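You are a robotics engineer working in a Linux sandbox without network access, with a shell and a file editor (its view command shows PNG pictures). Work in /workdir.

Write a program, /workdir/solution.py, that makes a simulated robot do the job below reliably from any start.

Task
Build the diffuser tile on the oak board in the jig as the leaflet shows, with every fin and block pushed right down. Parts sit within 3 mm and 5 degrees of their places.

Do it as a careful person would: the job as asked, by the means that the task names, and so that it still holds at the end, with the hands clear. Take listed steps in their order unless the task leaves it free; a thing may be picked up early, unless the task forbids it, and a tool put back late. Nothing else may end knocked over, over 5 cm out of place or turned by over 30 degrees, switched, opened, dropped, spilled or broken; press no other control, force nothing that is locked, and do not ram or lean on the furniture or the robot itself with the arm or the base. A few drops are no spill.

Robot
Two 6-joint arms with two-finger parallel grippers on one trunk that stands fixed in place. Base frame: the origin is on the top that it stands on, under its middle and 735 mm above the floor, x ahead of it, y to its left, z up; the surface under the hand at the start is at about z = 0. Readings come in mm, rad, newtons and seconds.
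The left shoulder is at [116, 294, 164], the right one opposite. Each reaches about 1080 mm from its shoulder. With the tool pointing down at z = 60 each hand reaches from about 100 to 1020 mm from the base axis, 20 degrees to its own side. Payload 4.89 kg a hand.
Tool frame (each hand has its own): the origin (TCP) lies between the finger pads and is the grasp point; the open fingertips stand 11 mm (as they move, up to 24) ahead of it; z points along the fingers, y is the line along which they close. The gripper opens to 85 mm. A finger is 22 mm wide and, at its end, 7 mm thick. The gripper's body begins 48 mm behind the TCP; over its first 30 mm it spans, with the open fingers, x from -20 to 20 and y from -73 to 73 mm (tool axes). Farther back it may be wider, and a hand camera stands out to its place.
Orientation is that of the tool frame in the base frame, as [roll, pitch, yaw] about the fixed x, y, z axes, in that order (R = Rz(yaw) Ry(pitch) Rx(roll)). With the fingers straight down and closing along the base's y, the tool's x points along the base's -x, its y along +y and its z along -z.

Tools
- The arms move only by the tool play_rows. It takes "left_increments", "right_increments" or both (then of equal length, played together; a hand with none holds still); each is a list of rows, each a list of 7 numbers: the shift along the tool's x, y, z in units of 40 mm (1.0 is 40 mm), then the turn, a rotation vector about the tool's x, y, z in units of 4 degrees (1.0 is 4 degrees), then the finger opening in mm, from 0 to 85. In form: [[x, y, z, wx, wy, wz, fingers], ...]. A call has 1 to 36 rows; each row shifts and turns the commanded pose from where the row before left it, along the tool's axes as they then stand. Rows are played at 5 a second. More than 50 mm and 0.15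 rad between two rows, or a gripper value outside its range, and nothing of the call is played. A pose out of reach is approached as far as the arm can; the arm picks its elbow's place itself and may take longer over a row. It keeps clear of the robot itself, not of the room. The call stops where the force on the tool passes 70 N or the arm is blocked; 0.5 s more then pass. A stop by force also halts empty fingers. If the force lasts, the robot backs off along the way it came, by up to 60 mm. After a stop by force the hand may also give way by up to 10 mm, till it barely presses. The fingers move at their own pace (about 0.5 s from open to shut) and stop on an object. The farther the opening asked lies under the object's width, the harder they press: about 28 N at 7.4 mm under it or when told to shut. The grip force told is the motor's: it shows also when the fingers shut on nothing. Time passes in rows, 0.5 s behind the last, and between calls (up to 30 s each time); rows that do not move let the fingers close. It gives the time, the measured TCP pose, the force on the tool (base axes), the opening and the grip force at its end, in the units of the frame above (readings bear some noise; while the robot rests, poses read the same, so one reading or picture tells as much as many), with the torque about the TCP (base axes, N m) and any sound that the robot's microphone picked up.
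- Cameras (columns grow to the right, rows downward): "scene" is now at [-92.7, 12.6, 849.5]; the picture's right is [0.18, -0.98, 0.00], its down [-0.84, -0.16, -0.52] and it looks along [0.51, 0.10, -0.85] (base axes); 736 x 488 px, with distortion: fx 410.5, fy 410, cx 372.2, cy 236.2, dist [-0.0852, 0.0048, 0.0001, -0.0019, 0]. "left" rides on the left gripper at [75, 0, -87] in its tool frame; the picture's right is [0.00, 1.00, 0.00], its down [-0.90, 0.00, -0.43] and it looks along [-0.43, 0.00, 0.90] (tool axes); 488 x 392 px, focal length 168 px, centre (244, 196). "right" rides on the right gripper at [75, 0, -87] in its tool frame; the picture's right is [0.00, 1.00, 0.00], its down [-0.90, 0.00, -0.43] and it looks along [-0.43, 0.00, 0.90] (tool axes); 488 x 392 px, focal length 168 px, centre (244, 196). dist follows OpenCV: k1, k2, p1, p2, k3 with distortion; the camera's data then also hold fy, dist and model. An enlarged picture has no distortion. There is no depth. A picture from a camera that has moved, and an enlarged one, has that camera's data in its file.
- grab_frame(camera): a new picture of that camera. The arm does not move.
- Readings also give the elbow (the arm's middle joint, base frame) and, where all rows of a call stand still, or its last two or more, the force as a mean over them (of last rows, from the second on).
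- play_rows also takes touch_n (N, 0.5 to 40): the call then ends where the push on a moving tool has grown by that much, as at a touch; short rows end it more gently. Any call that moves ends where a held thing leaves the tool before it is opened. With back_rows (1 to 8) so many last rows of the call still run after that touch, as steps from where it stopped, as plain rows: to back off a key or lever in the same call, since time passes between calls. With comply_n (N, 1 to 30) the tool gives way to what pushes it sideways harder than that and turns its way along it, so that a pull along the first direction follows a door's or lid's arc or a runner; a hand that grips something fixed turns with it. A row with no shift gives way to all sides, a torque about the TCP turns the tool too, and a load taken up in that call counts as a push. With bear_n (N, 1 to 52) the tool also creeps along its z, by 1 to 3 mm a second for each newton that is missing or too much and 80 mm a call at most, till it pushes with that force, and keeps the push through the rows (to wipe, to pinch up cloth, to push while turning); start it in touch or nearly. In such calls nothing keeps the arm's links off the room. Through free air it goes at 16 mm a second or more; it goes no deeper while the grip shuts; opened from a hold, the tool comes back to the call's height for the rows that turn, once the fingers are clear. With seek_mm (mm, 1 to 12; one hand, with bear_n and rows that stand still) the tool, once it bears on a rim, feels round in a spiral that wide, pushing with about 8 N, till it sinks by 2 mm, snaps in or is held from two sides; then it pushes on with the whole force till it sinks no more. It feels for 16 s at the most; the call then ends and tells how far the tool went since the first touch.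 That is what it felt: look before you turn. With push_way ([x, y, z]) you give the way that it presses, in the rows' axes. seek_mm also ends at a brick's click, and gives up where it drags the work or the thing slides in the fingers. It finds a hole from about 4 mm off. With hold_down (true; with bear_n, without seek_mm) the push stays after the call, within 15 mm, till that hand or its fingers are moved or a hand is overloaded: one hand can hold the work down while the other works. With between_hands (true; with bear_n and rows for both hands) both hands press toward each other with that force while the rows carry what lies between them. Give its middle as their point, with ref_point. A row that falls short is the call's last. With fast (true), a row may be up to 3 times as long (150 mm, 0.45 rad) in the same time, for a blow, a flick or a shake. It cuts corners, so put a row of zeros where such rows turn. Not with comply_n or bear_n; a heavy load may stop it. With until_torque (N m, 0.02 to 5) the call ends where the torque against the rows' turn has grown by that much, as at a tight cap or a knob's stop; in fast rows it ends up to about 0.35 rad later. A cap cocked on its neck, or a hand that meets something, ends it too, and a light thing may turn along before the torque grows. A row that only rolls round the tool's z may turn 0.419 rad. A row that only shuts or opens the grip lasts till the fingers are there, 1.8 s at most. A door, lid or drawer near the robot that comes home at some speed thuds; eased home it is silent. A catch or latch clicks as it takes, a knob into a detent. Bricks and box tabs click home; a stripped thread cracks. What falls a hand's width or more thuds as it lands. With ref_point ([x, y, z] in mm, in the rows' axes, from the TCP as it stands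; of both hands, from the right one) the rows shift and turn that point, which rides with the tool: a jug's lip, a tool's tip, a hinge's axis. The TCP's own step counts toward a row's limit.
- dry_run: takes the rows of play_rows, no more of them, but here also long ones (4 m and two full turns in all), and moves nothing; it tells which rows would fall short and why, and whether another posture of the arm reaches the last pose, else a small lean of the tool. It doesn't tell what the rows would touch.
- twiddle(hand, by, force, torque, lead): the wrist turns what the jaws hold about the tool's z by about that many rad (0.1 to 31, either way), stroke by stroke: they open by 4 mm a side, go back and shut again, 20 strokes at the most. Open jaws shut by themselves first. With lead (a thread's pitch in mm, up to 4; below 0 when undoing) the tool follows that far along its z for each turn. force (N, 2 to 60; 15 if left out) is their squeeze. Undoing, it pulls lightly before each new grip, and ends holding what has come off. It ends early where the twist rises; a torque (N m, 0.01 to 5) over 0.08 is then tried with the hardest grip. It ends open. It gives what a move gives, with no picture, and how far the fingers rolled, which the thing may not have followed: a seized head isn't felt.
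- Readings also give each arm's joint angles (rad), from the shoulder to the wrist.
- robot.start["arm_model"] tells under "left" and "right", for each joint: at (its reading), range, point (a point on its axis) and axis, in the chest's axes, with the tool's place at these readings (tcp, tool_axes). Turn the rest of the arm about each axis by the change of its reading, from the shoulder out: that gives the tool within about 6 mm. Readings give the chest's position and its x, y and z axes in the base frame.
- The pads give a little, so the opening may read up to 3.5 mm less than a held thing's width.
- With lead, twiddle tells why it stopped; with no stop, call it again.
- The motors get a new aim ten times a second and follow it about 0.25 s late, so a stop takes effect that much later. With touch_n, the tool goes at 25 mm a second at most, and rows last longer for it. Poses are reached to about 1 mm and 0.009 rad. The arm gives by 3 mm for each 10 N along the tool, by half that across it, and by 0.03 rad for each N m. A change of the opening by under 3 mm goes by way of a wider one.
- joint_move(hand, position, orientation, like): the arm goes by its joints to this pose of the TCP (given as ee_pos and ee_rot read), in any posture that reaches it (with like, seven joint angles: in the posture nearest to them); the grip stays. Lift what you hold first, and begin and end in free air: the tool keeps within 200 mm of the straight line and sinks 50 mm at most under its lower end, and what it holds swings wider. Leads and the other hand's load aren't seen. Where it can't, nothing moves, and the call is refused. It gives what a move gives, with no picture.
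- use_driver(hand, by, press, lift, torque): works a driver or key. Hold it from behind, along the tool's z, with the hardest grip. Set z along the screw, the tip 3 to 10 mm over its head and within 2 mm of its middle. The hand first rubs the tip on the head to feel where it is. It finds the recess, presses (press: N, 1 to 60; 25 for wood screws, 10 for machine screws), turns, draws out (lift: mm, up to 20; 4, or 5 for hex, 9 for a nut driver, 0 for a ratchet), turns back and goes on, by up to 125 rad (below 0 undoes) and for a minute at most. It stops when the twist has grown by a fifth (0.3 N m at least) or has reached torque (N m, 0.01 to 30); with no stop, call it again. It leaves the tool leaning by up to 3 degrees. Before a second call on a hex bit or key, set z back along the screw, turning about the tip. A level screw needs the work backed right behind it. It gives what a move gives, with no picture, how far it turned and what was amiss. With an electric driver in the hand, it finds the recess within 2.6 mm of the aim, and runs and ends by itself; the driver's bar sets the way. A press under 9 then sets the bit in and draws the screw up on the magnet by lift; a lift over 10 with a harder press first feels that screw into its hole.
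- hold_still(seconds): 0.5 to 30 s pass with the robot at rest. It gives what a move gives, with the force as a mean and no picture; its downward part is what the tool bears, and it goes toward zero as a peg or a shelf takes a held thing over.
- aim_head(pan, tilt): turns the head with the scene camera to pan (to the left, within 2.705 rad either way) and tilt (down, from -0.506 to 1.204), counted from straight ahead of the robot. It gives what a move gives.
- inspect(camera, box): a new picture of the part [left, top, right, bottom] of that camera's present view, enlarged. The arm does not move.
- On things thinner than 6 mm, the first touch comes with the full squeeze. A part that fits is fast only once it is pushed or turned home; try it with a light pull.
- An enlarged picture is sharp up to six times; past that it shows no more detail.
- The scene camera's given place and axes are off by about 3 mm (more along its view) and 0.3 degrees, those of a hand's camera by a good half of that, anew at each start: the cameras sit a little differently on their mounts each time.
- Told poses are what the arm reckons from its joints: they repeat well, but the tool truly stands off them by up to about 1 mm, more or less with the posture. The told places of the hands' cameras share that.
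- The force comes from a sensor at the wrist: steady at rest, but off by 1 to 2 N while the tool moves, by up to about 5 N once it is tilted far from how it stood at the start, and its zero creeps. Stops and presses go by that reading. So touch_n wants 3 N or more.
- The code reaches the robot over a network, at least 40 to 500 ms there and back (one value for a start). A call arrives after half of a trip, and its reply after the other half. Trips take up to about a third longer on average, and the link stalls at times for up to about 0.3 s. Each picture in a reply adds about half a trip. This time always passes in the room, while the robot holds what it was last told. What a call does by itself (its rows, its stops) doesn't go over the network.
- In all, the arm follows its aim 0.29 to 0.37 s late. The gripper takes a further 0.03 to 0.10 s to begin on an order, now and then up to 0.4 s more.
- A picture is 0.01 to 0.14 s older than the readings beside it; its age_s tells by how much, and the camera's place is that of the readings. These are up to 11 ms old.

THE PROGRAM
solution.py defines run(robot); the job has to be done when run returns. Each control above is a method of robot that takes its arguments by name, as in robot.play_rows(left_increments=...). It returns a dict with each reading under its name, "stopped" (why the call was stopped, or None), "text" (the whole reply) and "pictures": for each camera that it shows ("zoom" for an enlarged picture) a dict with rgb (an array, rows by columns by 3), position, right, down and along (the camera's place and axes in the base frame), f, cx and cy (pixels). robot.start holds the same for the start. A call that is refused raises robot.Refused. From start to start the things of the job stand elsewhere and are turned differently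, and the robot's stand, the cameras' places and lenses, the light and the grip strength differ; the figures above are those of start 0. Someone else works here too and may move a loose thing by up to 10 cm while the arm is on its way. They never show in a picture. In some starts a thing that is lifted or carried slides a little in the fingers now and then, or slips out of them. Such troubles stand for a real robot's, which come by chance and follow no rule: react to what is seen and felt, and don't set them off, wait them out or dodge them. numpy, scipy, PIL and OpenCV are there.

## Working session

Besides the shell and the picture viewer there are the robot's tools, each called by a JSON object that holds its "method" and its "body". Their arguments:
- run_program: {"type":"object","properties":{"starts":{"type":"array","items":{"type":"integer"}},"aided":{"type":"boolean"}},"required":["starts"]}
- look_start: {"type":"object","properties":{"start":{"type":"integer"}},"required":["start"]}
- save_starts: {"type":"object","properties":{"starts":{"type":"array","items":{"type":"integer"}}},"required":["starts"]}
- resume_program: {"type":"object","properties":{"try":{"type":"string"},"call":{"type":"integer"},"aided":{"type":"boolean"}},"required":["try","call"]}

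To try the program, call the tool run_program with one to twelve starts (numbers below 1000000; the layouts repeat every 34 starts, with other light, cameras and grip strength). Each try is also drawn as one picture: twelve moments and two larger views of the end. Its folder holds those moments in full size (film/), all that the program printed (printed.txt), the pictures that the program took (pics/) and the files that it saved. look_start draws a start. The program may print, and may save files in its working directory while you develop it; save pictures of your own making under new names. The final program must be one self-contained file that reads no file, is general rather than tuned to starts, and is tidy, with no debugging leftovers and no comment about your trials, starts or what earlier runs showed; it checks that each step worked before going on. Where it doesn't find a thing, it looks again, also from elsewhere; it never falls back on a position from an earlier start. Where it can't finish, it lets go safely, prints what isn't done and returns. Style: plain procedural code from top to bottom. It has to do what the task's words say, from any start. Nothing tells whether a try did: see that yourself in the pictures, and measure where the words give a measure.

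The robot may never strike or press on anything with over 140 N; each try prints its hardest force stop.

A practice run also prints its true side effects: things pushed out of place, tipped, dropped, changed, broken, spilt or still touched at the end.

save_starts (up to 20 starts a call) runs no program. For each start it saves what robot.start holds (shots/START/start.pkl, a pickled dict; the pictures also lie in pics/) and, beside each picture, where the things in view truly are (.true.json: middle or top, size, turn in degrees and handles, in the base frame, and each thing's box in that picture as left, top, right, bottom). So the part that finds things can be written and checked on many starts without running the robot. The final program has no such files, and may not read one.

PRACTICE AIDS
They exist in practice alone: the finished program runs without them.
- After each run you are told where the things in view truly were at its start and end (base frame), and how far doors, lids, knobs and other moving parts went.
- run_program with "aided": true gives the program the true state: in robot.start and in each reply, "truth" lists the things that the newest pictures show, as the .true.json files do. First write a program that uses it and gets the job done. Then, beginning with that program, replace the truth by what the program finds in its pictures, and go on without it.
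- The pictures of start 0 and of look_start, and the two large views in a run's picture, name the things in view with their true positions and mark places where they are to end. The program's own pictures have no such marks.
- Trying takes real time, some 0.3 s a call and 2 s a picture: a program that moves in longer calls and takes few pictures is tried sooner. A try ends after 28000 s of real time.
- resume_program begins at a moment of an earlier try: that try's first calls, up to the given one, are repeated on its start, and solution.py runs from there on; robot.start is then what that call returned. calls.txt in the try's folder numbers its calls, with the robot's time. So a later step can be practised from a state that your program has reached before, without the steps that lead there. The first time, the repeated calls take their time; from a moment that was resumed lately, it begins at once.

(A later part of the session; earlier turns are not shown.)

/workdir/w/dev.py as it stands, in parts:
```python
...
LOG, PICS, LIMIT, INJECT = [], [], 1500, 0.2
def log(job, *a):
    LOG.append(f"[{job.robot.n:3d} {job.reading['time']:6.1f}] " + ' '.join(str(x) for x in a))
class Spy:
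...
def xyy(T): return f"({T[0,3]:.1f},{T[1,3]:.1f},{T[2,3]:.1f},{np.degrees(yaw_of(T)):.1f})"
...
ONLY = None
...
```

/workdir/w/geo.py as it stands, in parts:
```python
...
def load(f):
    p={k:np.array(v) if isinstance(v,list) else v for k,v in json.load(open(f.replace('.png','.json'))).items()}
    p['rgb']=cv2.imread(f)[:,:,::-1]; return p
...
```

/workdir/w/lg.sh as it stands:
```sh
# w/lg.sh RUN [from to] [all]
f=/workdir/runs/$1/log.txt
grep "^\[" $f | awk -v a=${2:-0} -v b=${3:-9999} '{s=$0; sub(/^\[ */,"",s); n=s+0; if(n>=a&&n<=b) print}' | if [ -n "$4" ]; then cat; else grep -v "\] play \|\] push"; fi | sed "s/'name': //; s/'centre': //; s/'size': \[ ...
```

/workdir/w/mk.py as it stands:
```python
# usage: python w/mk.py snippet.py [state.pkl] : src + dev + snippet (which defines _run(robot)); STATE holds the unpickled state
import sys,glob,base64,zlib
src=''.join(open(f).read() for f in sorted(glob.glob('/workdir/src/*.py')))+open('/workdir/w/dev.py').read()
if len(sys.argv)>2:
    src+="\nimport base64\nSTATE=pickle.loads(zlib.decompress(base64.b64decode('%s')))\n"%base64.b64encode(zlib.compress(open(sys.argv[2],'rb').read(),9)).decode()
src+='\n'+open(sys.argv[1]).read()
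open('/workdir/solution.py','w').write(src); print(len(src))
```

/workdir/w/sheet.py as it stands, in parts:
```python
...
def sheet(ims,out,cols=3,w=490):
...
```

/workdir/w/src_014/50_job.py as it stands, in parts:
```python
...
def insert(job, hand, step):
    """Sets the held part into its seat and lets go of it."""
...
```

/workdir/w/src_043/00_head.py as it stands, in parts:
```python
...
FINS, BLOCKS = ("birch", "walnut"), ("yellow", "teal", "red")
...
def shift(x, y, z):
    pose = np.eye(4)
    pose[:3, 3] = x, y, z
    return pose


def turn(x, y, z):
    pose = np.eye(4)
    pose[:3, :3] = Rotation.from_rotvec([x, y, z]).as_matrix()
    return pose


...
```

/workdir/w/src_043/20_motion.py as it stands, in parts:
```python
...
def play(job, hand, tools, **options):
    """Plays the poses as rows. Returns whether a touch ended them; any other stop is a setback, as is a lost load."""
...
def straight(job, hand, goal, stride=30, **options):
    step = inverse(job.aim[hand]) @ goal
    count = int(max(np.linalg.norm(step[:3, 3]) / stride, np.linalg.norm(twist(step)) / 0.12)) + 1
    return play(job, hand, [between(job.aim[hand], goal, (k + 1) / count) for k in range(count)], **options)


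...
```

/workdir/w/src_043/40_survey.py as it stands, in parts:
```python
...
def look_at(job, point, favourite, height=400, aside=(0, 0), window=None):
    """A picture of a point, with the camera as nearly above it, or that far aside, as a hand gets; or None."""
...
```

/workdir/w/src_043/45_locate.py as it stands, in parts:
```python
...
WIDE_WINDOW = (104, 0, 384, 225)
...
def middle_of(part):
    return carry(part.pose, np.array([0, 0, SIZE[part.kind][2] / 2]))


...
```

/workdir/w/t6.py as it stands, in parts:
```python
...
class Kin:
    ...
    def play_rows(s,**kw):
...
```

{"method": "run_program", "body": {"starts": [7001,7002,7003,7004,7005,7006,7007,7008,7009,7010], "aided": true}}

```text
start 7001: the program ran to its end; ended at 456 s after 222 calls; force stops 0; side effects: none; picture: runs/048_start7001/film.png
truly, at the start (base frame, mm): birch fin middle [827.0, 72.0, 29.0], turned 162.0 degrees; walnut fin middle [433.0, 192.0, 26.0], turned -105.0 degrees; birch fin middle [816.0, 38.0, 29.0], turned 162.0 degrees; walnut fin middle [398.0, 202.0, 26.0], turned -105.0 degrees; birch fin middle [804.0, 4.0, 29.0], turned 162.0 degrees; walnut fin middle [363.0, 211.0, 26.0], turned -105.0 degrees; birch fin middle [793.0, -30.0, 29.0], turned 162.0 degrees; walnut fin middle [329.0, 221.0, 26.0], turned -105.0 degrees; short yellow block middle [918.0, 151.0, 13.0], turned 172.0 degrees; tall red block middle [306.0, 48.0, 32.0], turned 167.0 degrees; short yellow block middle [937.0, -58.0, 13.0], turned 154.0 degrees; tall red block middle [256.0, -16.0, 32.0], turned 98.0 degrees; tall red block middle [997.0, 79.0, 32.0], turned 90.0 degrees; medium teal block middle [253.0, 234.0, 23.0], turned 164.0 degrees; short yellow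 block middle [121.0, 209.0, 13.0], turned 90.0 degrees; leaflet middle [695.0, -208.0, 133.0], turned -178.0 degrees
truly, at the end (base frame, mm): birch fin middle [581.0, 145.0, 35.0], turned -180.0 degrees; walnut fin middle [604.0, 75.0, 38.0], turned -90.0 degrees; birch fin middle [581.0, 98.0, 35.0], turned -180.0 degrees; walnut fin middle [510.0, 74.0, 38.0], turned -90.0 degrees; birch fin middle [581.0, 51.0, 35.0], turned -180.0 degrees; walnut fin middle [651.0, 75.0, 38.0], turned -90.0 degrees; birch fin middle [581.0, 4.0, 35.0], turned -180.0 degrees; walnut fin middle [557.0, 75.0, 38.0], turned -90.0 degrees; medium teal block middle [213.0, 103.0, 23.0], turned 174.0 degrees; short yellow block middle [918.0, 151.0, 13.0], turned 172.0 degrees; tall red block middle [306.0, 48.0, 32.0], turned 167.0 degrees; short yellow block middle [937.0, -58.0, 13.0], turned 154.0 degrees; tall red block middle [256.0, -16.0, 32.0], turned 98.0 degrees; medium teal block middle [173.0, 27.0, 23.0], turned -161.0 degrees; tall red block middle [997.0, 79.0, 32.0], turned 90.0 degrees; medium teal block middle [253.0, 234.0, 23.0], turned 164.0 degrees
birch fin 3: the birch part slipped out of the fingers
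walnut fin 1: the walnut part slipped out of the fingers
walnut fin 3: the walnut part slipped out of the fingers
Stopped: dev stop. Not done: yellow block of the back row, teal block of the back row, red block of the back row, yellow block of the middle row, teal block of the middle row, red block of the middle row, yellow block of the front row, teal block of the front row, red block of the front row.
calls 6 pics 37 [213  444.9]

start 7002: the program ran to its end; ended at 678 s after 316 calls; force stops 0; side effects: none; picture: runs/048_start7002/film.png
truly, at the start (base frame, mm): birch fin middle [784.0, 229.0, 29.0], turned 157.0 degrees; walnut fin middle [396.0, 141.0, 26.0], turned -89.0 degrees; birch fin middle [770.0, 195.0, 29.0], turned 157.0 degrees; walnut fin middle [360.0, 140.0, 26.0], turned -89.0 degrees; birch fin middle [756.0, 162.0, 29.0], turned 157.0 degrees; walnut fin middle [324.0, 139.0, 26.0], turned -89.0 degrees; birch fin middle [742.0, 129.0, 29.0], turned 157.0 degrees; walnut fin middle [288.0, 138.0, 26.0], turned -89.0 degrees; medium teal block middle [282.0, -28.0, 23.0], turned 179.0 degrees; short yellow block middle [921.0, 123.0, 13.0], turned 158.0 degrees; tall red block middle [86.0, 104.0, 32.0], turned -175.0 degrees; short yellow block middle [897.0, -22.0, 13.0], turned 164.0 degrees; tall red block middle [182.0, -9.0, 32.0], turned -163.0 degrees; medium teal block middle [93.0, -14.0, 23.0], turned -92.0 degrees; tall red block middle [774.0, 46.0, 32.0], turned 139.0 degrees; medium teal block middle [335.0, 285.0, 23.0], turned 43.0 degrees
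truly, at the end (base frame, mm): birch fin middle [530.0, 4.0, 35.0], turned -180.0 degrees; walnut fin middle [601.0, 75.0, 38.0], turned -90.0 degrees; birch fin middle [530.0, 51.0, 35.0], turned -180.0 degrees; walnut fin middle [507.0, 75.0, 38.0], turned -90.0 degrees; birch fin middle [530.0, 145.0, 35.0], turned -180.0 degrees; walnut fin middle [460.0, 75.0, 38.0], turned -90.0 degrees; birch fin middle [530.0, 98.0, 35.0], turned 0.0 degrees; walnut fin middle [554.0, 75.0, 38.0], turned -90.0 degrees; medium teal block middle [282.0, -28.0, 23.0], turned 179.0 degrees; tall red block middle [86.0, 104.0, 32.0], turned -175.0 degrees; short yellow block middle [897.0, -22.0, 13.0], turned 164.0 degrees; tall red block middle [182.0, -9.0, 32.0], turned -163.0 degrees; medium teal block middle [93.0, -14.0, 23.0], turned -92.0 degrees; tall red block middle [774.0, 46.0, 32.0], turned 139.0 degrees; medium teal block middle [335.0, 285.0, 23.0], turned 43.0 degrees; short yellow block middle [88.0, 179.0, 13.0], turned 54.0 degrees
birch fin 1: the birch part slipped out of the fingers
birch fin 2: the birch part slipped out of the fingers
birch fin 2: stopped in row 1 (left hand): the held thing left the tool; the commanded pose is now the measured one
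birch fin 3: the birch part slipped out of the fingers
walnut fin 2: the walnut part slipped out of the fingers
Stopped: dev stop. Not done: yellow block of the back row, teal block of the back row, red block of the back row, yellow block of the middle row, teal block of the middle row, red block of the middle row, yellow block of the front row, teal block of the front row, red block of the front row.
calls 6 pics 52 [307  665.5]

start 7003: the program ran to its end; ended at 443 s after 222 calls; force stops 0; side effects: none; picture: runs/048_start7003/film.png
truly, at the start (base frame, mm): birch fin middle [810.0, 95.0, 29.0], turned 170.0 degrees; walnut fin middle [444.0, 112.0, 26.0], turned -87.0 degrees; birch fin middle [803.0, 59.0, 29.0], turned 170.0 degrees; walnut fin middle [408.0, 110.0, 26.0], turned -87.0 degrees; birch fin middle [797.0, 24.0, 29.0], turned 170.0 degrees; walnut fin middle [372.0, 108.0, 26.0], turned -87.0 degrees; birch fin middle [791.0, -12.0, 29.0], turned 170.0 degrees; walnut fin middle [336.0, 106.0, 26.0], turned -87.0 degrees; medium teal block middle [252.0, 130.0, 23.0], turned -141.0 degrees; short yellow block middle [998.0, 170.0, 13.0], turned -174.0 degrees; tall red block middle [137.0, 135.0, 32.0], turned -180.0 degrees; short yellow block middle [947.0, 3.0, 13.0], turned -167.0 degrees; tall red block middle [227.0, 57.0, 32.0], turned -142.0 degrees; medium teal block middle [244.0, -15.0, 23.0], turned 137.0 degrees; tall red block middle [1062.0, 89.0, 32.0], turned 126.0 degrees; medium teal block middle [289.0, 300.0, 23.0], turned -141.0 degrees
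truly, at the end (base frame, mm): birch fin middle [580.0, 146.0, 35.0], turned -180.0 degrees; walnut fin middle [510.0, 75.0, 38.0], turned -90.0 degrees; birch fin middle [581.0, 98.0, 35.0], turned -180.0 degrees; walnut fin middle [557.0, 75.0, 38.0], turned -90.0 degrees; birch fin middle [581.0, 51.0, 35.0], turned -180.0 degrees; walnut fin middle [651.0, 75.0, 38.0], turned -90.0 degrees; birch fin middle [581.0, 4.0, 35.0], turned 180.0 degrees; walnut fin middle [604.0, 75.0, 38.0], turned -90.0 degrees; medium teal block middle [252.0, 130.0, 23.0], turned -141.0 degrees; short yellow block middle [998.0, 170.0, 13.0], turned -174.0 degrees; tall red block middle [137.0, 135.0, 32.0], turned -180.0 degrees; short yellow block middle [947.0, 3.0, 13.0], turned -167.0 degrees; tall red block middle [227.0, 57.0, 32.0], turned -142.0 degrees; medium teal block middle [244.0, -15.0, 23.0], turned 137.0 degrees; tall red block middle [1062.0, 89.0, 32.0], turned 126.0 degrees; medium teal block middle [289.0, 300.0, 23.0], turned -141.0 degrees
birch fin 3: the birch part slipped out of the fingers
walnut fin 2: the walnut part slipped out of the fingers
walnut fin 3: the walnut part slipped out of the fingers
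Stopped: dev stop. Not done: yellow block of the back row, teal block of the back row, red block of the back row, yellow block of the middle row, teal block of the middle row, red block of the middle row, yellow block of the front row, teal block of the front row, red block of the front row.
calls 7 pics 38 [212  430.9]

start 7004: the program ran to its end; ended at 559 s after 231 calls; force stops 0; side effects: none; picture: runs/048_start7004/film.png
truly, at the start (base frame, mm): birch fin middle [771.0, 176.0, 29.0], turned 154.0 degrees; walnut fin middle [388.0, 213.0, 26.0], turned -83.0 degrees; birch fin middle [755.0, 144.0, 29.0], turned 154.0 degrees; walnut fin middle [352.0, 208.0, 26.0], turned -83.0 degrees; birch fin middle [739.0, 111.0, 29.0], turned 154.0 degrees; walnut fin middle [317.0, 204.0, 26.0], turned -83.0 degrees; birch fin middle [723.0, 79.0, 29.0], turned 154.0 degrees; walnut fin middle [281.0, 199.0, 26.0], turned -83.0 degrees; medium teal block middle [221.0, 59.0, 23.0], turned -174.0 degrees; short yellow block middle [839.0, 258.0, 13.0], turned 172.0 degrees; tall red block middle [93.0, 92.0, 32.0], turned 149.0 degrees; short yellow block middle [940.0, 17.0, 13.0], turned 172.0 degrees; tall red block middle [301.0, 37.0, 32.0], turned 171.0 degrees; medium teal block middle [140.0, -23.0, 23.0], turned -171.0 degrees; tall red block middle [908.0, 93.0, 32.0], turned -148.0 degrees; medium teal block middle [202.0, 150.0, 23.0], turned 144.0 degrees
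truly, at the end (base frame, mm): birch fin middle [531.0, 5.0, 35.0], turned -180.0 degrees; walnut fin middle [601.0, 76.0, 38.0], turned -90.0 degrees; birch fin middle [531.0, 146.0, 35.0], turned -180.0 degrees; walnut fin middle [554.0, 76.0, 38.0], turned -90.0 degrees; birch fin middle [531.0, 99.0, 35.0], turned -180.0 degrees; walnut fin middle [507.0, 76.0, 38.0], turned -90.0 degrees; birch fin middle [531.0, 52.0, 35.0], turned -180.0 degrees; walnut fin middle [460.0, 75.0, 38.0], turned -90.0 degrees; medium teal block middle [221.0, 59.0, 23.0], turned -174.0 degrees; short yellow block middle [839.0, 258.0, 13.0], turned 172.0 degrees; tall red block middle [93.0, 92.0, 32.0], turned 149.0 degrees; short yellow block middle [940.0, 17.0, 13.0], turned 172.0 degrees; tall red block middle [301.0, 37.0, 32.0], turned 171.0 degrees; medium teal block middle [140.0, -23.0, 23.0], turned -171.0 degrees; tall red block middle [908.0, 93.0, 32.0], turned -148.0 degrees; medium teal block middle [202.0, 150.0, 23.0], turned 144.0 degrees
birch fin 1: the birch part slipped out of the fingers
walnut fin 1: the walnut part slipped out of the fingers
walnut fin 3: the walnut part slipped out of the fingers
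Stopped: dev stop. Not done: yellow block of the back row, teal block of the back row, red block of the back row, yellow block of the middle row, teal block of the middle row, red block of the middle row, yellow block of the front row, teal block of the front row, red block of the front row.
calls 4 pics 37 [224  546.4]

start 7005: the program ran to its end; ended at 551 s after 245 calls; force stops 0; side effects: none; picture: runs/048_start7005/film.png
truly, at the start (base frame, mm): birch fin middle [825.0, 111.0, 29.0], turned 176.0 degrees; walnut fin middle [427.0, 114.0, 26.0], turned -103.0 degrees; birch fin middle [823.0, 75.0, 29.0], turned 176.0 degrees; walnut fin middle [392.0, 122.0, 26.0], turned -103.0 degrees; birch fin middle [820.0, 39.0, 29.0], turned 176.0 degrees; walnut fin middle [357.0, 130.0, 26.0], turned -103.0 degrees; birch fin middle [817.0, 3.0, 29.0], turned 176.0 degrees; walnut fin middle [321.0, 138.0, 26.0], turned -103.0 degrees; medium teal block middle [258.0, 53.0, 23.0], turned -179.0 degrees; short yellow block middle [837.0, 240.0, 13.0], turned -143.0 degrees; tall red block middle [142.0, 91.0, 32.0], turned 175.0 degrees; short yellow block middle [959.0, 3.0, 13.0], turned 168.0 degrees; tall red block middle [306.0, -11.0, 32.0], turned 163.0 degrees; medium teal block middle [221.0, -12.0, 23.0], turned -169.0 degrees; tall red block middle [995.0, 84.0, 32.0], turned -151.0 degrees; medium teal block middle [233.0, 114.0, 23.0], turned -165.0 degrees
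truly, at the end (base frame, mm): birch fin middle [581.0, 51.0, 35.0], turned 180.0 degrees; walnut fin middle [557.0, 75.0, 38.0], turned -90.0 degrees; birch fin middle [581.0, 145.0, 35.0], turned 180.0 degrees; walnut fin middle [510.0, 75.0, 38.0], turned -90.0 degrees; birch fin middle [581.0, 99.0, 35.0], turned 180.0 degrees; walnut fin middle [604.0, 75.0, 38.0], turned -90.0 degrees; birch fin middle [581.0, 4.0, 35.0], turned 180.0 degrees; walnut fin middle [651.0, 75.0, 38.0], turned -90.0 degrees; medium teal block middle [258.0, 53.0, 23.0], turned -179.0 degrees; short yellow block middle [837.0, 240.0, 13.0], turned -143.0 degrees; tall red block middle [142.0, 91.0, 32.0], turned 175.0 degrees; short yellow block middle [959.0, 3.0, 13.0], turned 168.0 degrees; tall red block middle [306.0, -11.0, 32.0], turned 163.0 degrees; medium teal block middle [221.0, -12.0, 23.0], turned -169.0 degrees; tall red block middle [995.0, 84.0, 32.0], turned -151.0 degrees; medium teal block middle [233.0, 114.0, 23.0], turned -165.0 degrees
birch fin 1: the birch part slipped out of the fingers
birch fin 2: the birch part slipped out of the fingers
walnut fin 1: the walnut part slipped out of the fingers
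walnut fin 2: the walnut part slipped out of the fingers
Stopped: dev stop. Not done: yellow block of the back row, teal block of the back row, red block of the back row, yellow block of the middle row, teal block of the middle row, red block of the middle row, yellow block of the front row, teal block of the front row, red block of the front row.
calls 6 pics 42 [236  537.5]

start 7006: the program ran to its end; ended at 470 s after 222 calls; force stops 0; side effects: none; picture: runs/048_start7006/film.png
truly, at the start (base frame, mm): birch fin middle [783.0, 75.0, 29.0], turned 168.0 degrees; walnut fin middle [387.0, 135.0, 26.0], turned -102.0 degrees; birch fin middle [775.0, 40.0, 29.0], turned 168.0 degrees; walnut fin middle [352.0, 143.0, 26.0], turned -102.0 degrees; birch fin middle [768.0, 4.0, 29.0], turned 168.0 degrees; walnut fin middle [317.0, 150.0, 26.0], turned -102.0 degrees; birch fin middle [761.0, -31.0, 29.0], turned 168.0 degrees; walnut fin middle [282.0, 158.0, 26.0], turned -102.0 degrees; medium teal block middle [321.0, -24.0, 23.0], turned -71.0 degrees; short yellow block middle [894.0, 267.0, 13.0], turned -151.0 degrees; tall red block middle [114.0, 156.0, 32.0], turned 86.0 degrees; short yellow block middle [946.0, 89.0, 13.0], turned -165.0 degrees; tall red block middle [213.0, 31.0, 32.0], turned 68.0 degrees; medium teal block middle [79.0, 86.0, 23.0], turned -137.0 degrees; tall red block middle [947.0, -51.0, 32.0], turned -58.0 degrees; medium teal block middle [192.0, 182.0, 23.0], turned -174.0 degrees
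truly, at the end (base frame, mm): birch fin middle [531.0, 146.0, 35.0], turned 180.0 degrees; walnut fin middle [601.0, 75.0, 38.0], turned -90.0 degrees; birch fin middle [531.0, 4.0, 35.0], turned 180.0 degrees; walnut fin middle [554.0, 75.0, 38.0], turned -90.0 degrees; birch fin middle [531.0, 98.0, 35.0], turned 180.0 degrees; walnut fin middle [507.0, 75.0, 38.0], turned -90.0 degrees; birch fin middle [531.0, 51.0, 35.0], turned 180.0 degrees; walnut fin middle [460.0, 75.0, 38.0], turned -90.0 degrees; medium teal block middle [321.0, -24.0, 23.0], turned -71.0 degrees; short yellow block middle [894.0, 267.0, 13.0], turned -151.0 degrees; tall red block middle [114.0, 156.0, 32.0], turned 86.0 degrees; short yellow block middle [946.0, 89.0, 13.0], turned -165.0 degrees; tall red block middle [213.0, 31.0, 32.0], turned 68.0 degrees; medium teal block middle [79.0, 86.0, 23.0], turned -137.0 degrees; tall red block middle [947.0, -51.0, 32.0], turned -58.0 degrees; medium teal block middle [192.0, 182.0, 23.0], turned -174.0 degrees
birch fin 1: the birch part slipped out of the fingers
birch fin 2: the birch part slipped out of the fingers
birch fin 3: the birch part slipped out of the fingers
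Stopped: dev stop. Not done: yellow block of the back row, teal block of the back row, red block of the back row, yellow block of the middle row, teal block of the middle row, red block of the middle row, yellow block of the front row, teal block of the front row, red block of the front row.
calls 5 pics 37 [214  459.8]

start 7007: the program ran to its end; ended at 514 s after 232 calls; force stops 0; side effects: none; picture: runs/048_start7007/film.png
truly, at the start (base frame, mm): birch fin middle [273.0, 284.0, 29.0], turned -110.0 degrees; walnut fin middle [258.0, -127.0, 26.0], turned 19.0 degrees; birch fin middle [307.0, 272.0, 29.0], turned -110.0 degrees; walnut fin middle [270.0, -161.0, 26.0], turned 19.0 degrees; birch fin middle [341.0, 260.0, 29.0], turned -110.0 degrees; walnut fin middle [281.0, -195.0, 26.0], turned 19.0 degrees; birch fin middle [375.0, 248.0, 29.0], turned -110.0 degrees; walnut fin middle [293.0, -229.0, 26.0], turned 19.0 degrees; medium teal block middle [306.0, -310.0, 23.0], turned -68.0 degrees; short yellow block middle [150.0, 283.0, 13.0], turned -91.0 degrees; tall red block middle [265.0, -418.0, 32.0], turned -32.0 degrees; short yellow block middle [292.0, 447.0, 13.0], turned -75.0 degrees; tall red block middle [431.0, -237.0, 32.0], turned -85.0 degrees; medium teal block middle [384.0, -359.0, 23.0], turned -102.0 degrees; tall red block middle [214.0, 468.0, 32.0], turned -163.0 degrees; medium teal block middle [148.0, -259.0, 23.0], turned -62.0 degrees
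truly, at the end (base frame, mm): birch fin middle [255.0, 31.0, 35.0], turned -90.0 degrees; walnut fin middle [325.0, 101.0, 38.0], turned 0.0 degrees; birch fin middle [302.0, 31.0, 35.0], turned -90.0 degrees; walnut fin middle [325.0, 54.0, 38.0], turned 0.0 degrees; birch fin middle [349.0, 31.0, 35.0], turned -90.0 degrees; walnut fin middle [325.0, 7.0, 38.0], turned 0.0 degrees; birch fin middle [396.0, 30.0, 35.0], turned -90.0 degrees; walnut fin middle [325.0, -40.0, 38.0], turned 0.0 degrees; medium teal block middle [306.0, -310.0, 23.0], turned -68.0 degrees; short yellow block middle [150.0, 283.0, 13.0], turned -91.0 degrees; tall red block middle [265.0, -418.0, 32.0], turned -32.0 degrees; short yellow block middle [292.0, 447.0, 13.0], turned -75.0 degrees; tall red block middle [431.0, -237.0, 32.0], turned -85.0 degrees; medium teal block middle [384.0, -359.0, 23.0], turned -102.0 degrees; tall red block middle [214.0, 468.0, 32.0], turned -163.0 degrees; medium teal block middle [148.0, -259.0, 23.0], turned -62.0 degrees
birch fin 2: the birch part slipped out of the fingers
birch fin 3: the birch part slipped out of the fingers
walnut fin 2: the walnut part slipped out of the fingers
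Stopped: dev stop. Not done: yellow block of the back row, teal block of the back row, red block of the back row, yellow block of the middle row, teal block of the middle row, red block of the middle row, yellow block of the front row, teal block of the front row, red block of the front row.
calls 7 pics 37 [222  493.7]

start 7008: the program ran to its end; ended at 464 s after 229 calls; force stops 0; side effects: none; picture: runs/048_start7008/film.png
truly, at the start (base frame, mm): walnut fin middle [314.0, -122.0, 26.0], turned -10.0 degrees; walnut fin middle [307.0, -158.0, 26.0], turned -10.0 degrees; birch fin middle [267.0, 254.0, 29.0], turned -82.0 degrees; walnut fin middle [301.0, -193.0, 26.0], turned -10.0 degrees; birch fin middle [303.0, 259.0, 29.0], turned -82.0 degrees; walnut fin middle [295.0, -229.0, 26.0], turned -10.0 degrees; medium teal block middle [304.0, -324.0, 23.0], turned -83.0 degrees; short yellow block middle [293.0, 421.0, 13.0], turned -74.0 degrees; tall red block middle [289.0, -394.0, 32.0], turned -62.0 degrees; short yellow block middle [378.0, 407.0, 13.0], turned -105.0 degrees; tall red block middle [377.0, -315.0, 32.0], turned -71.0 degrees; medium teal block middle [366.0, -394.0, 23.0], turned -79.0 degrees; tall red block middle [303.0, 499.0, 32.0], turned 20.0 degrees; medium teal block middle [158.0, -295.0, 23.0], turned -103.0 degrees; leaflet middle [580.0, 245.0, 133.0], turned -77.0 degrees; leaflet middle [566.0, -300.0, 133.0], turned 90.0 degrees
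truly, at the end (base frame, mm): birch fin middle [254.0, 30.0, 35.0], turned -90.0 degrees; walnut fin middle [325.0, 54.0, 38.0], turned 0.0 degrees; birch fin middle [301.0, 30.0, 35.0], turned -90.0 degrees; walnut fin middle [325.0, 7.0, 38.0], turned 0.0 degrees; birch fin middle [348.0, 31.0, 35.0], turned -90.0 degrees; walnut fin middle [325.0, -40.0, 38.0], turned 0.0 degrees; birch fin middle [395.0, 31.0, 35.0], turned -90.0 degrees; walnut fin middle [325.0, 101.0, 38.0], turned 0.0 degrees; medium teal block middle [304.0, -324.0, 23.0], turned -83.0 degrees; short yellow block middle [293.0, 421.0, 13.0], turned -74.0 degrees; tall red block middle [289.0, -394.0, 32.0], turned -62.0 degrees; short yellow block middle [378.0, 407.0, 13.0], turned -105.0 degrees; tall red block middle [377.0, -315.0, 32.0], turned -71.0 degrees; medium teal block middle [366.0, -394.0, 23.0], turned -79.0 degrees; tall red block middle [303.0, 499.0, 32.0], turned 20.0 degrees; medium teal block middle [158.0, -295.0, 23.0], turned -103.0 degrees
truly, parts that move: finishing room door slides from 0 (shut) to 1100 (open) mm: 1100 at the start, 1100 to 1100 on the way, 1100 at the end
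birch fin 1: the birch part slipped out of the fingers
birch fin 3: the birch part slipped out of the fingers
walnut fin 1: the walnut part slipped out of the fingers
Stopped: dev stop. Not done: yellow block of the back row, teal block of the back row, red block of the back row, yellow block of the middle row, teal block of the middle row, red block of the middle row, yellow block of the front row, teal block of the front row, red block of the front row.
calls 7 pics 37 [219  445.6]

start 7009: the program ran to its end; ended at 478 s after 227 calls; force stops 0; side effects: none; picture: runs/048_start7009/film.png
truly, at the start (base frame, mm): birch fin middle [773.0, 187.0, 29.0], turned 156.0 degrees; walnut fin middle [387.0, 139.0, 26.0], turned -87.0 degrees; birch fin middle [759.0, 154.0, 29.0], turned 156.0 degrees; walnut fin middle [352.0, 137.0, 26.0], turned -87.0 degrees; birch fin middle [744.0, 121.0, 29.0], turned 156.0 degrees; walnut fin middle [316.0, 135.0, 26.0], turned -87.0 degrees; birch fin middle [730.0, 88.0, 29.0], turned 156.0 degrees; walnut fin middle [280.0, 133.0, 26.0], turned -87.0 degrees; medium teal block middle [194.0, 91.0, 23.0], turned -154.0 degrees; short yellow block middle [892.0, 202.0, 13.0], turned -167.0 degrees; tall red block middle [113.0, 144.0, 32.0], turned -150.0 degrees; short yellow block middle [889.0, -28.0, 13.0], turned 173.0 degrees; tall red block middle [233.0, -14.0, 32.0], turned -143.0 degrees; medium teal block middle [113.0, 42.0, 23.0], turned -175.0 degrees; tall red block middle [988.0, 10.0, 32.0], turned 98.0 degrees; medium teal block middle [306.0, 295.0, 23.0], turned 151.0 degrees
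truly, at the end (base frame, mm): birch fin middle [531.0, 145.0, 35.0], turned -180.0 degrees; walnut fin middle [601.0, 75.0, 38.0], turned -90.0 degrees; birch fin middle [531.0, 4.0, 35.0], turned 0.0 degrees; walnut fin middle [554.0, 75.0, 38.0], turned -90.0 degrees; birch fin middle [531.0, 98.0, 35.0], turned -180.0 degrees; walnut fin middle [507.0, 75.0, 38.0], turned -90.0 degrees; birch fin middle [531.0, 51.0, 35.0], turned -180.0 degrees; walnut fin middle [460.0, 74.0, 38.0], turned -90.0 degrees; medium teal block middle [194.0, 91.0, 23.0], turned -154.0 degrees; short yellow block middle [892.0, 202.0, 13.0], turned -167.0 degrees; tall red block middle [113.0, 144.0, 32.0], turned -150.0 degrees; short yellow block middle [889.0, -28.0, 13.0], turned 173.0 degrees; tall red block middle [233.0, -14.0, 32.0], turned -143.0 degrees; medium teal block middle [113.0, 42.0, 23.0], turned -175.0 degrees; tall red block middle [988.0, 10.0, 32.0], turned 98.0 degrees; medium teal block middle [306.0, 295.0, 23.0], turned 151.0 degrees
birch fin 2: the birch part slipped out of the fingers
birch fin 3: the birch part slipped out of the fingers
walnut fin 2: the walnut part slipped out of the fingers
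Stopped: dev stop. Not done: yellow block of the back row, teal block of the back row, red block of the back row, yellow block of the middle row, teal block of the middle row, red block of the middle row, yellow block of the front row, teal block of the front row, red block of the front row.
calls 5 pics 37 [219  465.6]

start 7010: the program ran to its end; ended at 455 s after 225 calls; force stops 0; side effects: none; picture: runs/048_start7010/film.png
truly, at the start (base frame, mm): birch fin middle [788.0, 201.0, 29.0], turned 175.0 degrees; walnut fin middle [364.0, 187.0, 26.0], turned -88.0 degrees; birch fin middle [785.0, 165.0, 29.0], turned 175.0 degrees; walnut fin middle [328.0, 185.0, 26.0], turned -88.0 degrees; birch fin middle [782.0, 129.0, 29.0], turned 175.0 degrees; walnut fin middle [292.0, 184.0, 26.0], turned -88.0 degrees; birch fin middle [778.0, 94.0, 29.0], turned 175.0 degrees; walnut fin middle [256.0, 183.0, 26.0], turned -88.0 degrees; medium teal block middle [185.0, -31.0, 23.0], turned 179.0 degrees; short yellow block middle [914.0, 214.0, 13.0], turned 156.0 degrees; tall red block middle [126.0, 151.0, 32.0], turned -140.0 degrees; short yellow block middle [891.0, 31.0, 13.0], turned 174.0 degrees; tall red block middle [277.0, 55.0, 32.0], turned 37.0 degrees; medium teal block middle [151.0, 34.0, 23.0], turned 17.0 degrees; tall red block middle [916.0, 105.0, 32.0], turned 169.0 degrees; medium teal block middle [199.0, 244.0, 23.0], turned -162.0 degrees
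truly, at the end (base frame, mm): birch fin middle [531.0, 145.0, 35.0], turned -180.0 degrees; walnut fin middle [601.0, 74.0, 38.0], turned -90.0 degrees; birch fin middle [531.0, 98.0, 35.0], turned -180.0 degrees; walnut fin middle [507.0, 75.0, 38.0], turned -90.0 degrees; birch fin middle [531.0, 51.0, 35.0], turned -180.0 degrees; walnut fin middle [460.0, 74.0, 38.0], turned -90.0 degrees; birch fin middle [531.0, 4.0, 35.0], turned -180.0 degrees; walnut fin middle [554.0, 74.0, 38.0], turned -90.0 degrees; medium teal block middle [185.0, -31.0, 23.0], turned 179.0 degrees; short yellow block middle [914.0, 214.0, 13.0], turned 156.0 degrees; tall red block middle [126.0, 151.0, 32.0], turned -140.0 degrees; short yellow block middle [891.0, 31.0, 13.0], turned 174.0 degrees; tall red block middle [277.0, 55.0, 32.0], turned 37.0 degrees; medium teal block middle [151.0, 34.0, 23.0], turned 17.0 degrees; tall red block middle [916.0, 105.0, 32.0], turned 169.0 degrees; medium teal block middle [199.0, 244.0, 23.0], turned -162.0 degrees
birch fin 1: the birch part slipped out of the fingers
walnut fin 2: the walnut part slipped out of the fingers
walnut fin 3: the walnut part slipped out of the fingers
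Stopped: dev stop. Not done: yellow block of the back row, teal block of the back row, red block of the back row, yellow block of the middle row, teal block of the middle row, red block of the middle row, yellow block of the front row, teal block of the front row, red block of the front row.
calls 7 pics 37 [215  441.8]
```

```bash
cd /workdir && cp w/final_a.py solution.py; ls runs | tail -3
```

```text
048_start7008
048_start7009
048_start7010
```

```bash
cd /workdir && for n in 7001 7002 7003 7004 7005 7006 7007 7008 7009 7010; do echo == $n; W=170 sh w/lg.sh 048_start$n | grep "fit_part\|RELAY\|make_room\|NOT SEEN" | cut -c1-140; done; cat > w/racks.py <<'E'
import sys,glob,pickle,cv2,numpy as np
sys.path.insert(0,'/workdir/w'); from sheet import sheet
ims=[]
for d in sorted(glob.glob(f'/workdir/runs/{sys.argv[1]}_start*')):
    try: R=pickle.load(open(d+'/racks.pkl','rb'))
    except Exception: continue
    for pose,v in R:
        if not v: continue
        s=1.2; u=np.arange(300)/s-125; X,Y=np.meshgrid(u,-u)
        P=np.stack([X,Y,np.full_like(X,16),np.ones_like(X)],-1)@(np.linalg.inv(v['tool']@v['mount'])@pose).T
        px=P[...,:2]/P[...,2:3]*v['f']+v['centre']
        t=cv2.remap(v['rgb'][:,:,::-1].copy(),px.astype(np.float32),None,cv2.INTER_LINEAR)
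        cv2.rectangle(t,(int(150-62*s),int(150-64*s)),(int(150+62*s),int(150+64*s)),(0,255,0),1)
        ims.append((d.split('start')[1],t))
sheet(ims,'/workdir/w/a.png',8,220)
E
python3 w/racks.py 048
```

```text
== 7001
[ 86  191.2] fit_part #20 birch score 0.47 mid [816.1  37.7  28.6] yaw 162 tilt 0 TRUE ([816.0, 37.0, 29.0], 162.0, 0)
[134  284.1] fit_part #26 walnut score 0.43 mid [432.9 192.8  26.1] yaw -105 tilt 1 TRUE ([433.0, 193.0, 26.0], -105.0, 0)
[182  378.0] fit_part #32 walnut score 0.43 mid [398.4 200.9  26.5] yaw 75 tilt 0 TRUE ([398.0, 201.0, 26.0], -105.0, 0)
== 7002
[ 59  142.3] fit_part #19 birch score 0.36 mid [755.9 162.9  29. ] yaw -23 tilt 0 TRUE ([756.0, 163.0, 29.0], 156.0, 0)
[ 90  203.4] fit_part #24 birch score 0.43 mid [748.2 144.1  26.2] yaw 157 tilt 60 TRUE ([748.0, 144.0, 27.0], 157.0, 60)
[116  259.7] fit_part #28 birch score 0.54 mid [748.6 144.3  26.8] yaw -23 tilt 60 TRUE ([749.0, 144.0, 27.0], 157.0, 60)
[122  282.5] grasp l birch [167.   6.  46.] (758.6,169.4,66.9,157.1) tilt 0 open 28.0 gap 5 w 6.1 RELAY
[137  307.1] fit_part #32 birch score 0.58 mid [751.1 151.5  18.6] yaw 157 tilt 89 TRUE ([751.0, 151.0, 19.0], 157.0, 90)
[144  330.3] grasp l birch [167.  46.   6.] (707.6,169.5,37.8,157.3) tilt 1 open 68.0 gap 7 w 46.0 RELAY
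[156  351.5] fit_part #35 birch score 0.89 mid [618.8 374.6   3.4] yaw -146 tilt 91 TRUE ([619.0, 374.0, 3.0], -146.0, 90)
[163  374.9] grasp l birch [167.  46.   6.] (658.0,400.9,22.4,-146.0) tilt 0 open 68.0 gap 8 w 46.0 RELAY
[192  445.7] fit_part #39 birch score 0.43 mid [499.4 223.5  24. ] yaw 168 tilt 1 TRUE ([499.0, 223.0, 23.0], -12.0, 0)
[257  565.5] fit_part #46 walnut score 0.41 mid [357.  140.2  26.1] yaw -89 tilt 6 TRUE ([358.0, 140.0, 26.0], -89.0, 9)
== 7003
[ 88  185.1] fit_part #20 birch score 0.46 mid [804.6  60.4  29.5] yaw 170 tilt 1 TRUE ([804.0, 60.0, 29.0], 170.0, 0)
[152  308.7] fit_part #28 walnut score 0.39 mid [336.9 107.6  25.9] yaw 93 tilt 0 TRUE ([337.0, 106.0, 26.0], -87.0, 0)
[181  366.1] fit_part #33 walnut score 0.42 mid [444.3 113.5  26.4] yaw -88 tilt 0 TRUE ([444.0, 112.0, 26.0], -88.0, 0)
== 7004
[ 54  152.6] fit_part #18 birch score 0.42 mid [739.2 111.2  29.7] yaw 154 tilt 0 TRUE ([739.0, 111.0, 29.0], 154.0, 0)
[135  332.2] fit_part #26 walnut score 0.39 mid [388.2 212.4  26.1] yaw -83 tilt 1 TRUE ([388.0, 213.0, 26.0], -83.0, 0)
[183  442.4] fit_part #32 walnut score 0.43 mid [319.7 202.8  26.7] yaw 97 tilt 10 TRUE ([319.0, 203.0, 26.0], -83.0, 12)
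[188  464.0] grasp l walnut [167.   6.  40.] (324.0,203.1,50.2,97.2) tilt 10 open 28.0 gap 7 w 5.9 RELAY
== 7005
[ 56  150.6] fit_part #18 birch score 0.41 mid [818.1   2.8  30.2] yaw 176 tilt 2 TRUE ([818.0, 3.0, 29.0], 176.0, 0)
[ 88  221.9] fit_part #23 birch score 0.38 mid [820.4  39.   30.4] yaw 176 tilt 1 TRUE ([820.0, 39.0, 29.0], 176.0, 0)
[153  356.7] fit_part #31 walnut score 0.35 mid [355.9 128.9  25.7] yaw 77 tilt 1 TRUE ([356.0, 129.0, 26.0], -103.0, 0)
[188  431.0] fit_part #36 walnut score 0.35 mid [355.6 129.2  25. ] yaw 77 tilt 1 TRUE ([356.0, 129.0, 26.0], -103.0, 0)
== 7006
[ 53  140.7] fit_part #18 birch score 0.41 mid [760.6 -30.8  29.1] yaw -12 tilt 1 TRUE ([760.0, -30.0, 29.0], 168.0, 0)
[ 83  201.7] fit_part #23 birch score 0.41 mid [782.3  75.2  28.5] yaw -12 tilt 1 TRUE ([783.0, 75.0, 29.0], 169.0, 0)
[115  263.7] fit_part #28 birch score 0.42 mid [767.    4.2  30. ] yaw -12 tilt 1 TRUE ([767.0, 4.0, 29.0], 168.0, 0)
== 7007
[ 77  183.2] fit_part #19 birch score 0.42 mid [340.7 259.2  28.9] yaw 70 tilt 1 TRUE ([340.0, 260.0, 29.0], -110.0, 0)
[109  250.2] fit_part #24 birch score 0.42 mid [307.5 271.3  30.8] yaw -110 tilt 1 TRUE ([307.0, 272.0, 29.0], -110.0, 0)
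[174  386.6] fit_part #31 walnut score 0.40 mid [ 270.  -161.    26.5] yaw 19 tilt 1 TRUE ([270.0, -161.0, 26.0], 19.0, 0)
== 7008
[ 57  131.8] fit_part #18 birch score 0.41 mid [302.1 259.7  29.9] yaw -82 tilt 0 TRUE ([302.0, 259.0, 29.0], -82.0, 0)
[107  225.8] fit_part #24 birch score 0.40 mid [231.  249.4  30.2] yaw 98 tilt 0 TRUE ([231.0, 249.0, 29.0], -82.0, 0)
[154  315.6] fit_part #30 walnut score 0.40 mid [ 313.  -122.3   27. ] yaw 170 tilt 1 TRUE ([313.0, -122.0, 26.0], -10.0, 0)
== 7009
[ 74  169.2] fit_part #19 birch score 0.44 mid [729.5  88.6  30.7] yaw 156 tilt 1 TRUE ([730.0, 88.0, 29.0], 156.0, 0)
[105  234.2] fit_part #24 birch score 0.42 mid [746.9 120.4  29.6] yaw -24 tilt 1 TRUE ([746.0, 120.0, 29.0], 157.0, 0)
[171  364.7] fit_part #31 walnut score 0.37 mid [351.9 136.8  26.9] yaw -87 tilt 0 TRUE ([352.0, 137.0, 26.0], -87.0, 0)
== 7010
[ 53  129.4] fit_part #18 birch score 0.42 mid [777.6  92.6  32. ] yaw 175 tilt 1 TRUE ([778.0, 93.0, 29.0], 175.0, 0)
[152  310.7] fit_part #27 walnut score 0.30 mid [327.5 184.8  26.5] yaw 93 tilt 1 TRUE ([328.0, 186.0, 26.0], -88.0, 0)
[182  374.5] fit_part #32 walnut score 0.32 mid [327.2 184.7  27.2] yaw 93 tilt 1 TRUE ([327.0, 185.0, 26.0], -88.0, 0)
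```

View /workdir/w/a.png

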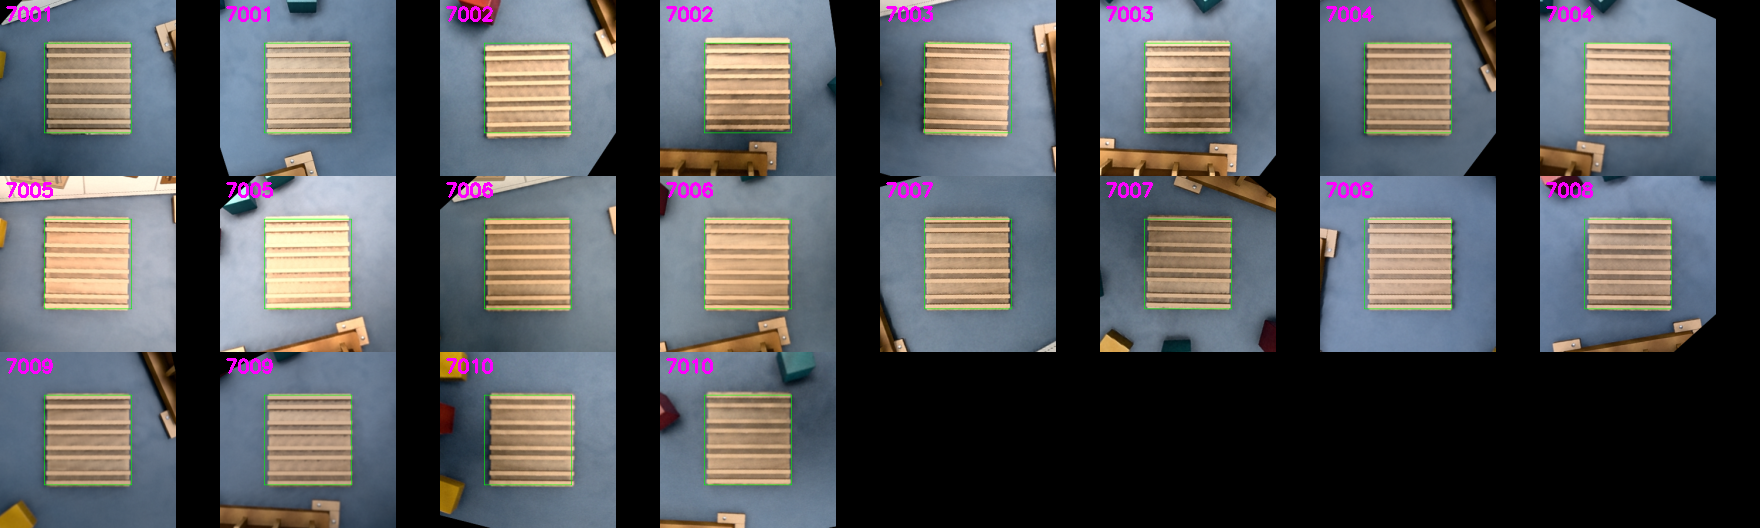

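```bash
cd /workdir && cat > w/s4.py <<'E'
INJECT = 0; ONLY = FINS; LIMIT = 620
Spy.last = 0; Spy.count = 0
_g = grasp
def grasp(job, plan):
    _g(job, plan); s = job.robot; hand = plan.hand; kind = plan.part.kind
    if plan.rest is None and kind in FINS and plan.part.pose[2, 3] > 4 and s.last != kind and sum(p.kind == kind for p in job.parts) > 1 and s.dice.random() < 0.6:
        s.last = kind; d = s.dice
        others = np.mean([middle_of(p) for p in job.parts if p.kind == kind and p is not plan.part], 0) - middle_of(plan.part)
        side = np.sign(others @ job.aim[hand][:3, 1]) * (1 if d.random() < 0.8 else -1)
        straight(job, hand, job.aim[hand] @ shift(d.normal(0, 5), side * d.uniform(0, 10), d.uniform(0, 15)) @ turn(side * d.uniform(0.1, 0.4), 0, d.normal(0, 0.04)))
        s.robot.play_rows(**{hand + '_increments': [[0] * 6 + [30]] * 3}); log(job, 'INJECT', xyy(job.aim[hand]))
        play(job, hand, [job.aim[hand]] * 4)
_set = set_fingers
def set_fingers(job,hand,opening):
    was=job.opening[hand]; _set(job,hand,opening)
    if opening<was: log(job,'SHUT',hand,was,'->',opening,'w',job.reading[hand+'_width'],xyy(job.aim[hand]),'z',job.aim[hand][:3,2].round(2).tolist(),'y',job.aim[hand][:3,1].round(2).tolist(),job.reading[hand+'_ft_force'])
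_finish = finish
def finish(job):
    _finish(job); out = []
    job.robot.n = 0
    for rack in [t for t in job.fixtures if t.kind == 'rack']:
        v = look_at(job, rack.pose[:3, 3], 'left', 260, (0, 0), WIDE_WINDOW)
        out.append((rack.pose, v))
    pickle.dump([(p, v and vars(v)) for p, v in out], open('racks.pkl', 'wb'))
E
python3 w/mk.py w/s4.py && python3 -c "import solution"
```

```text
94487
```

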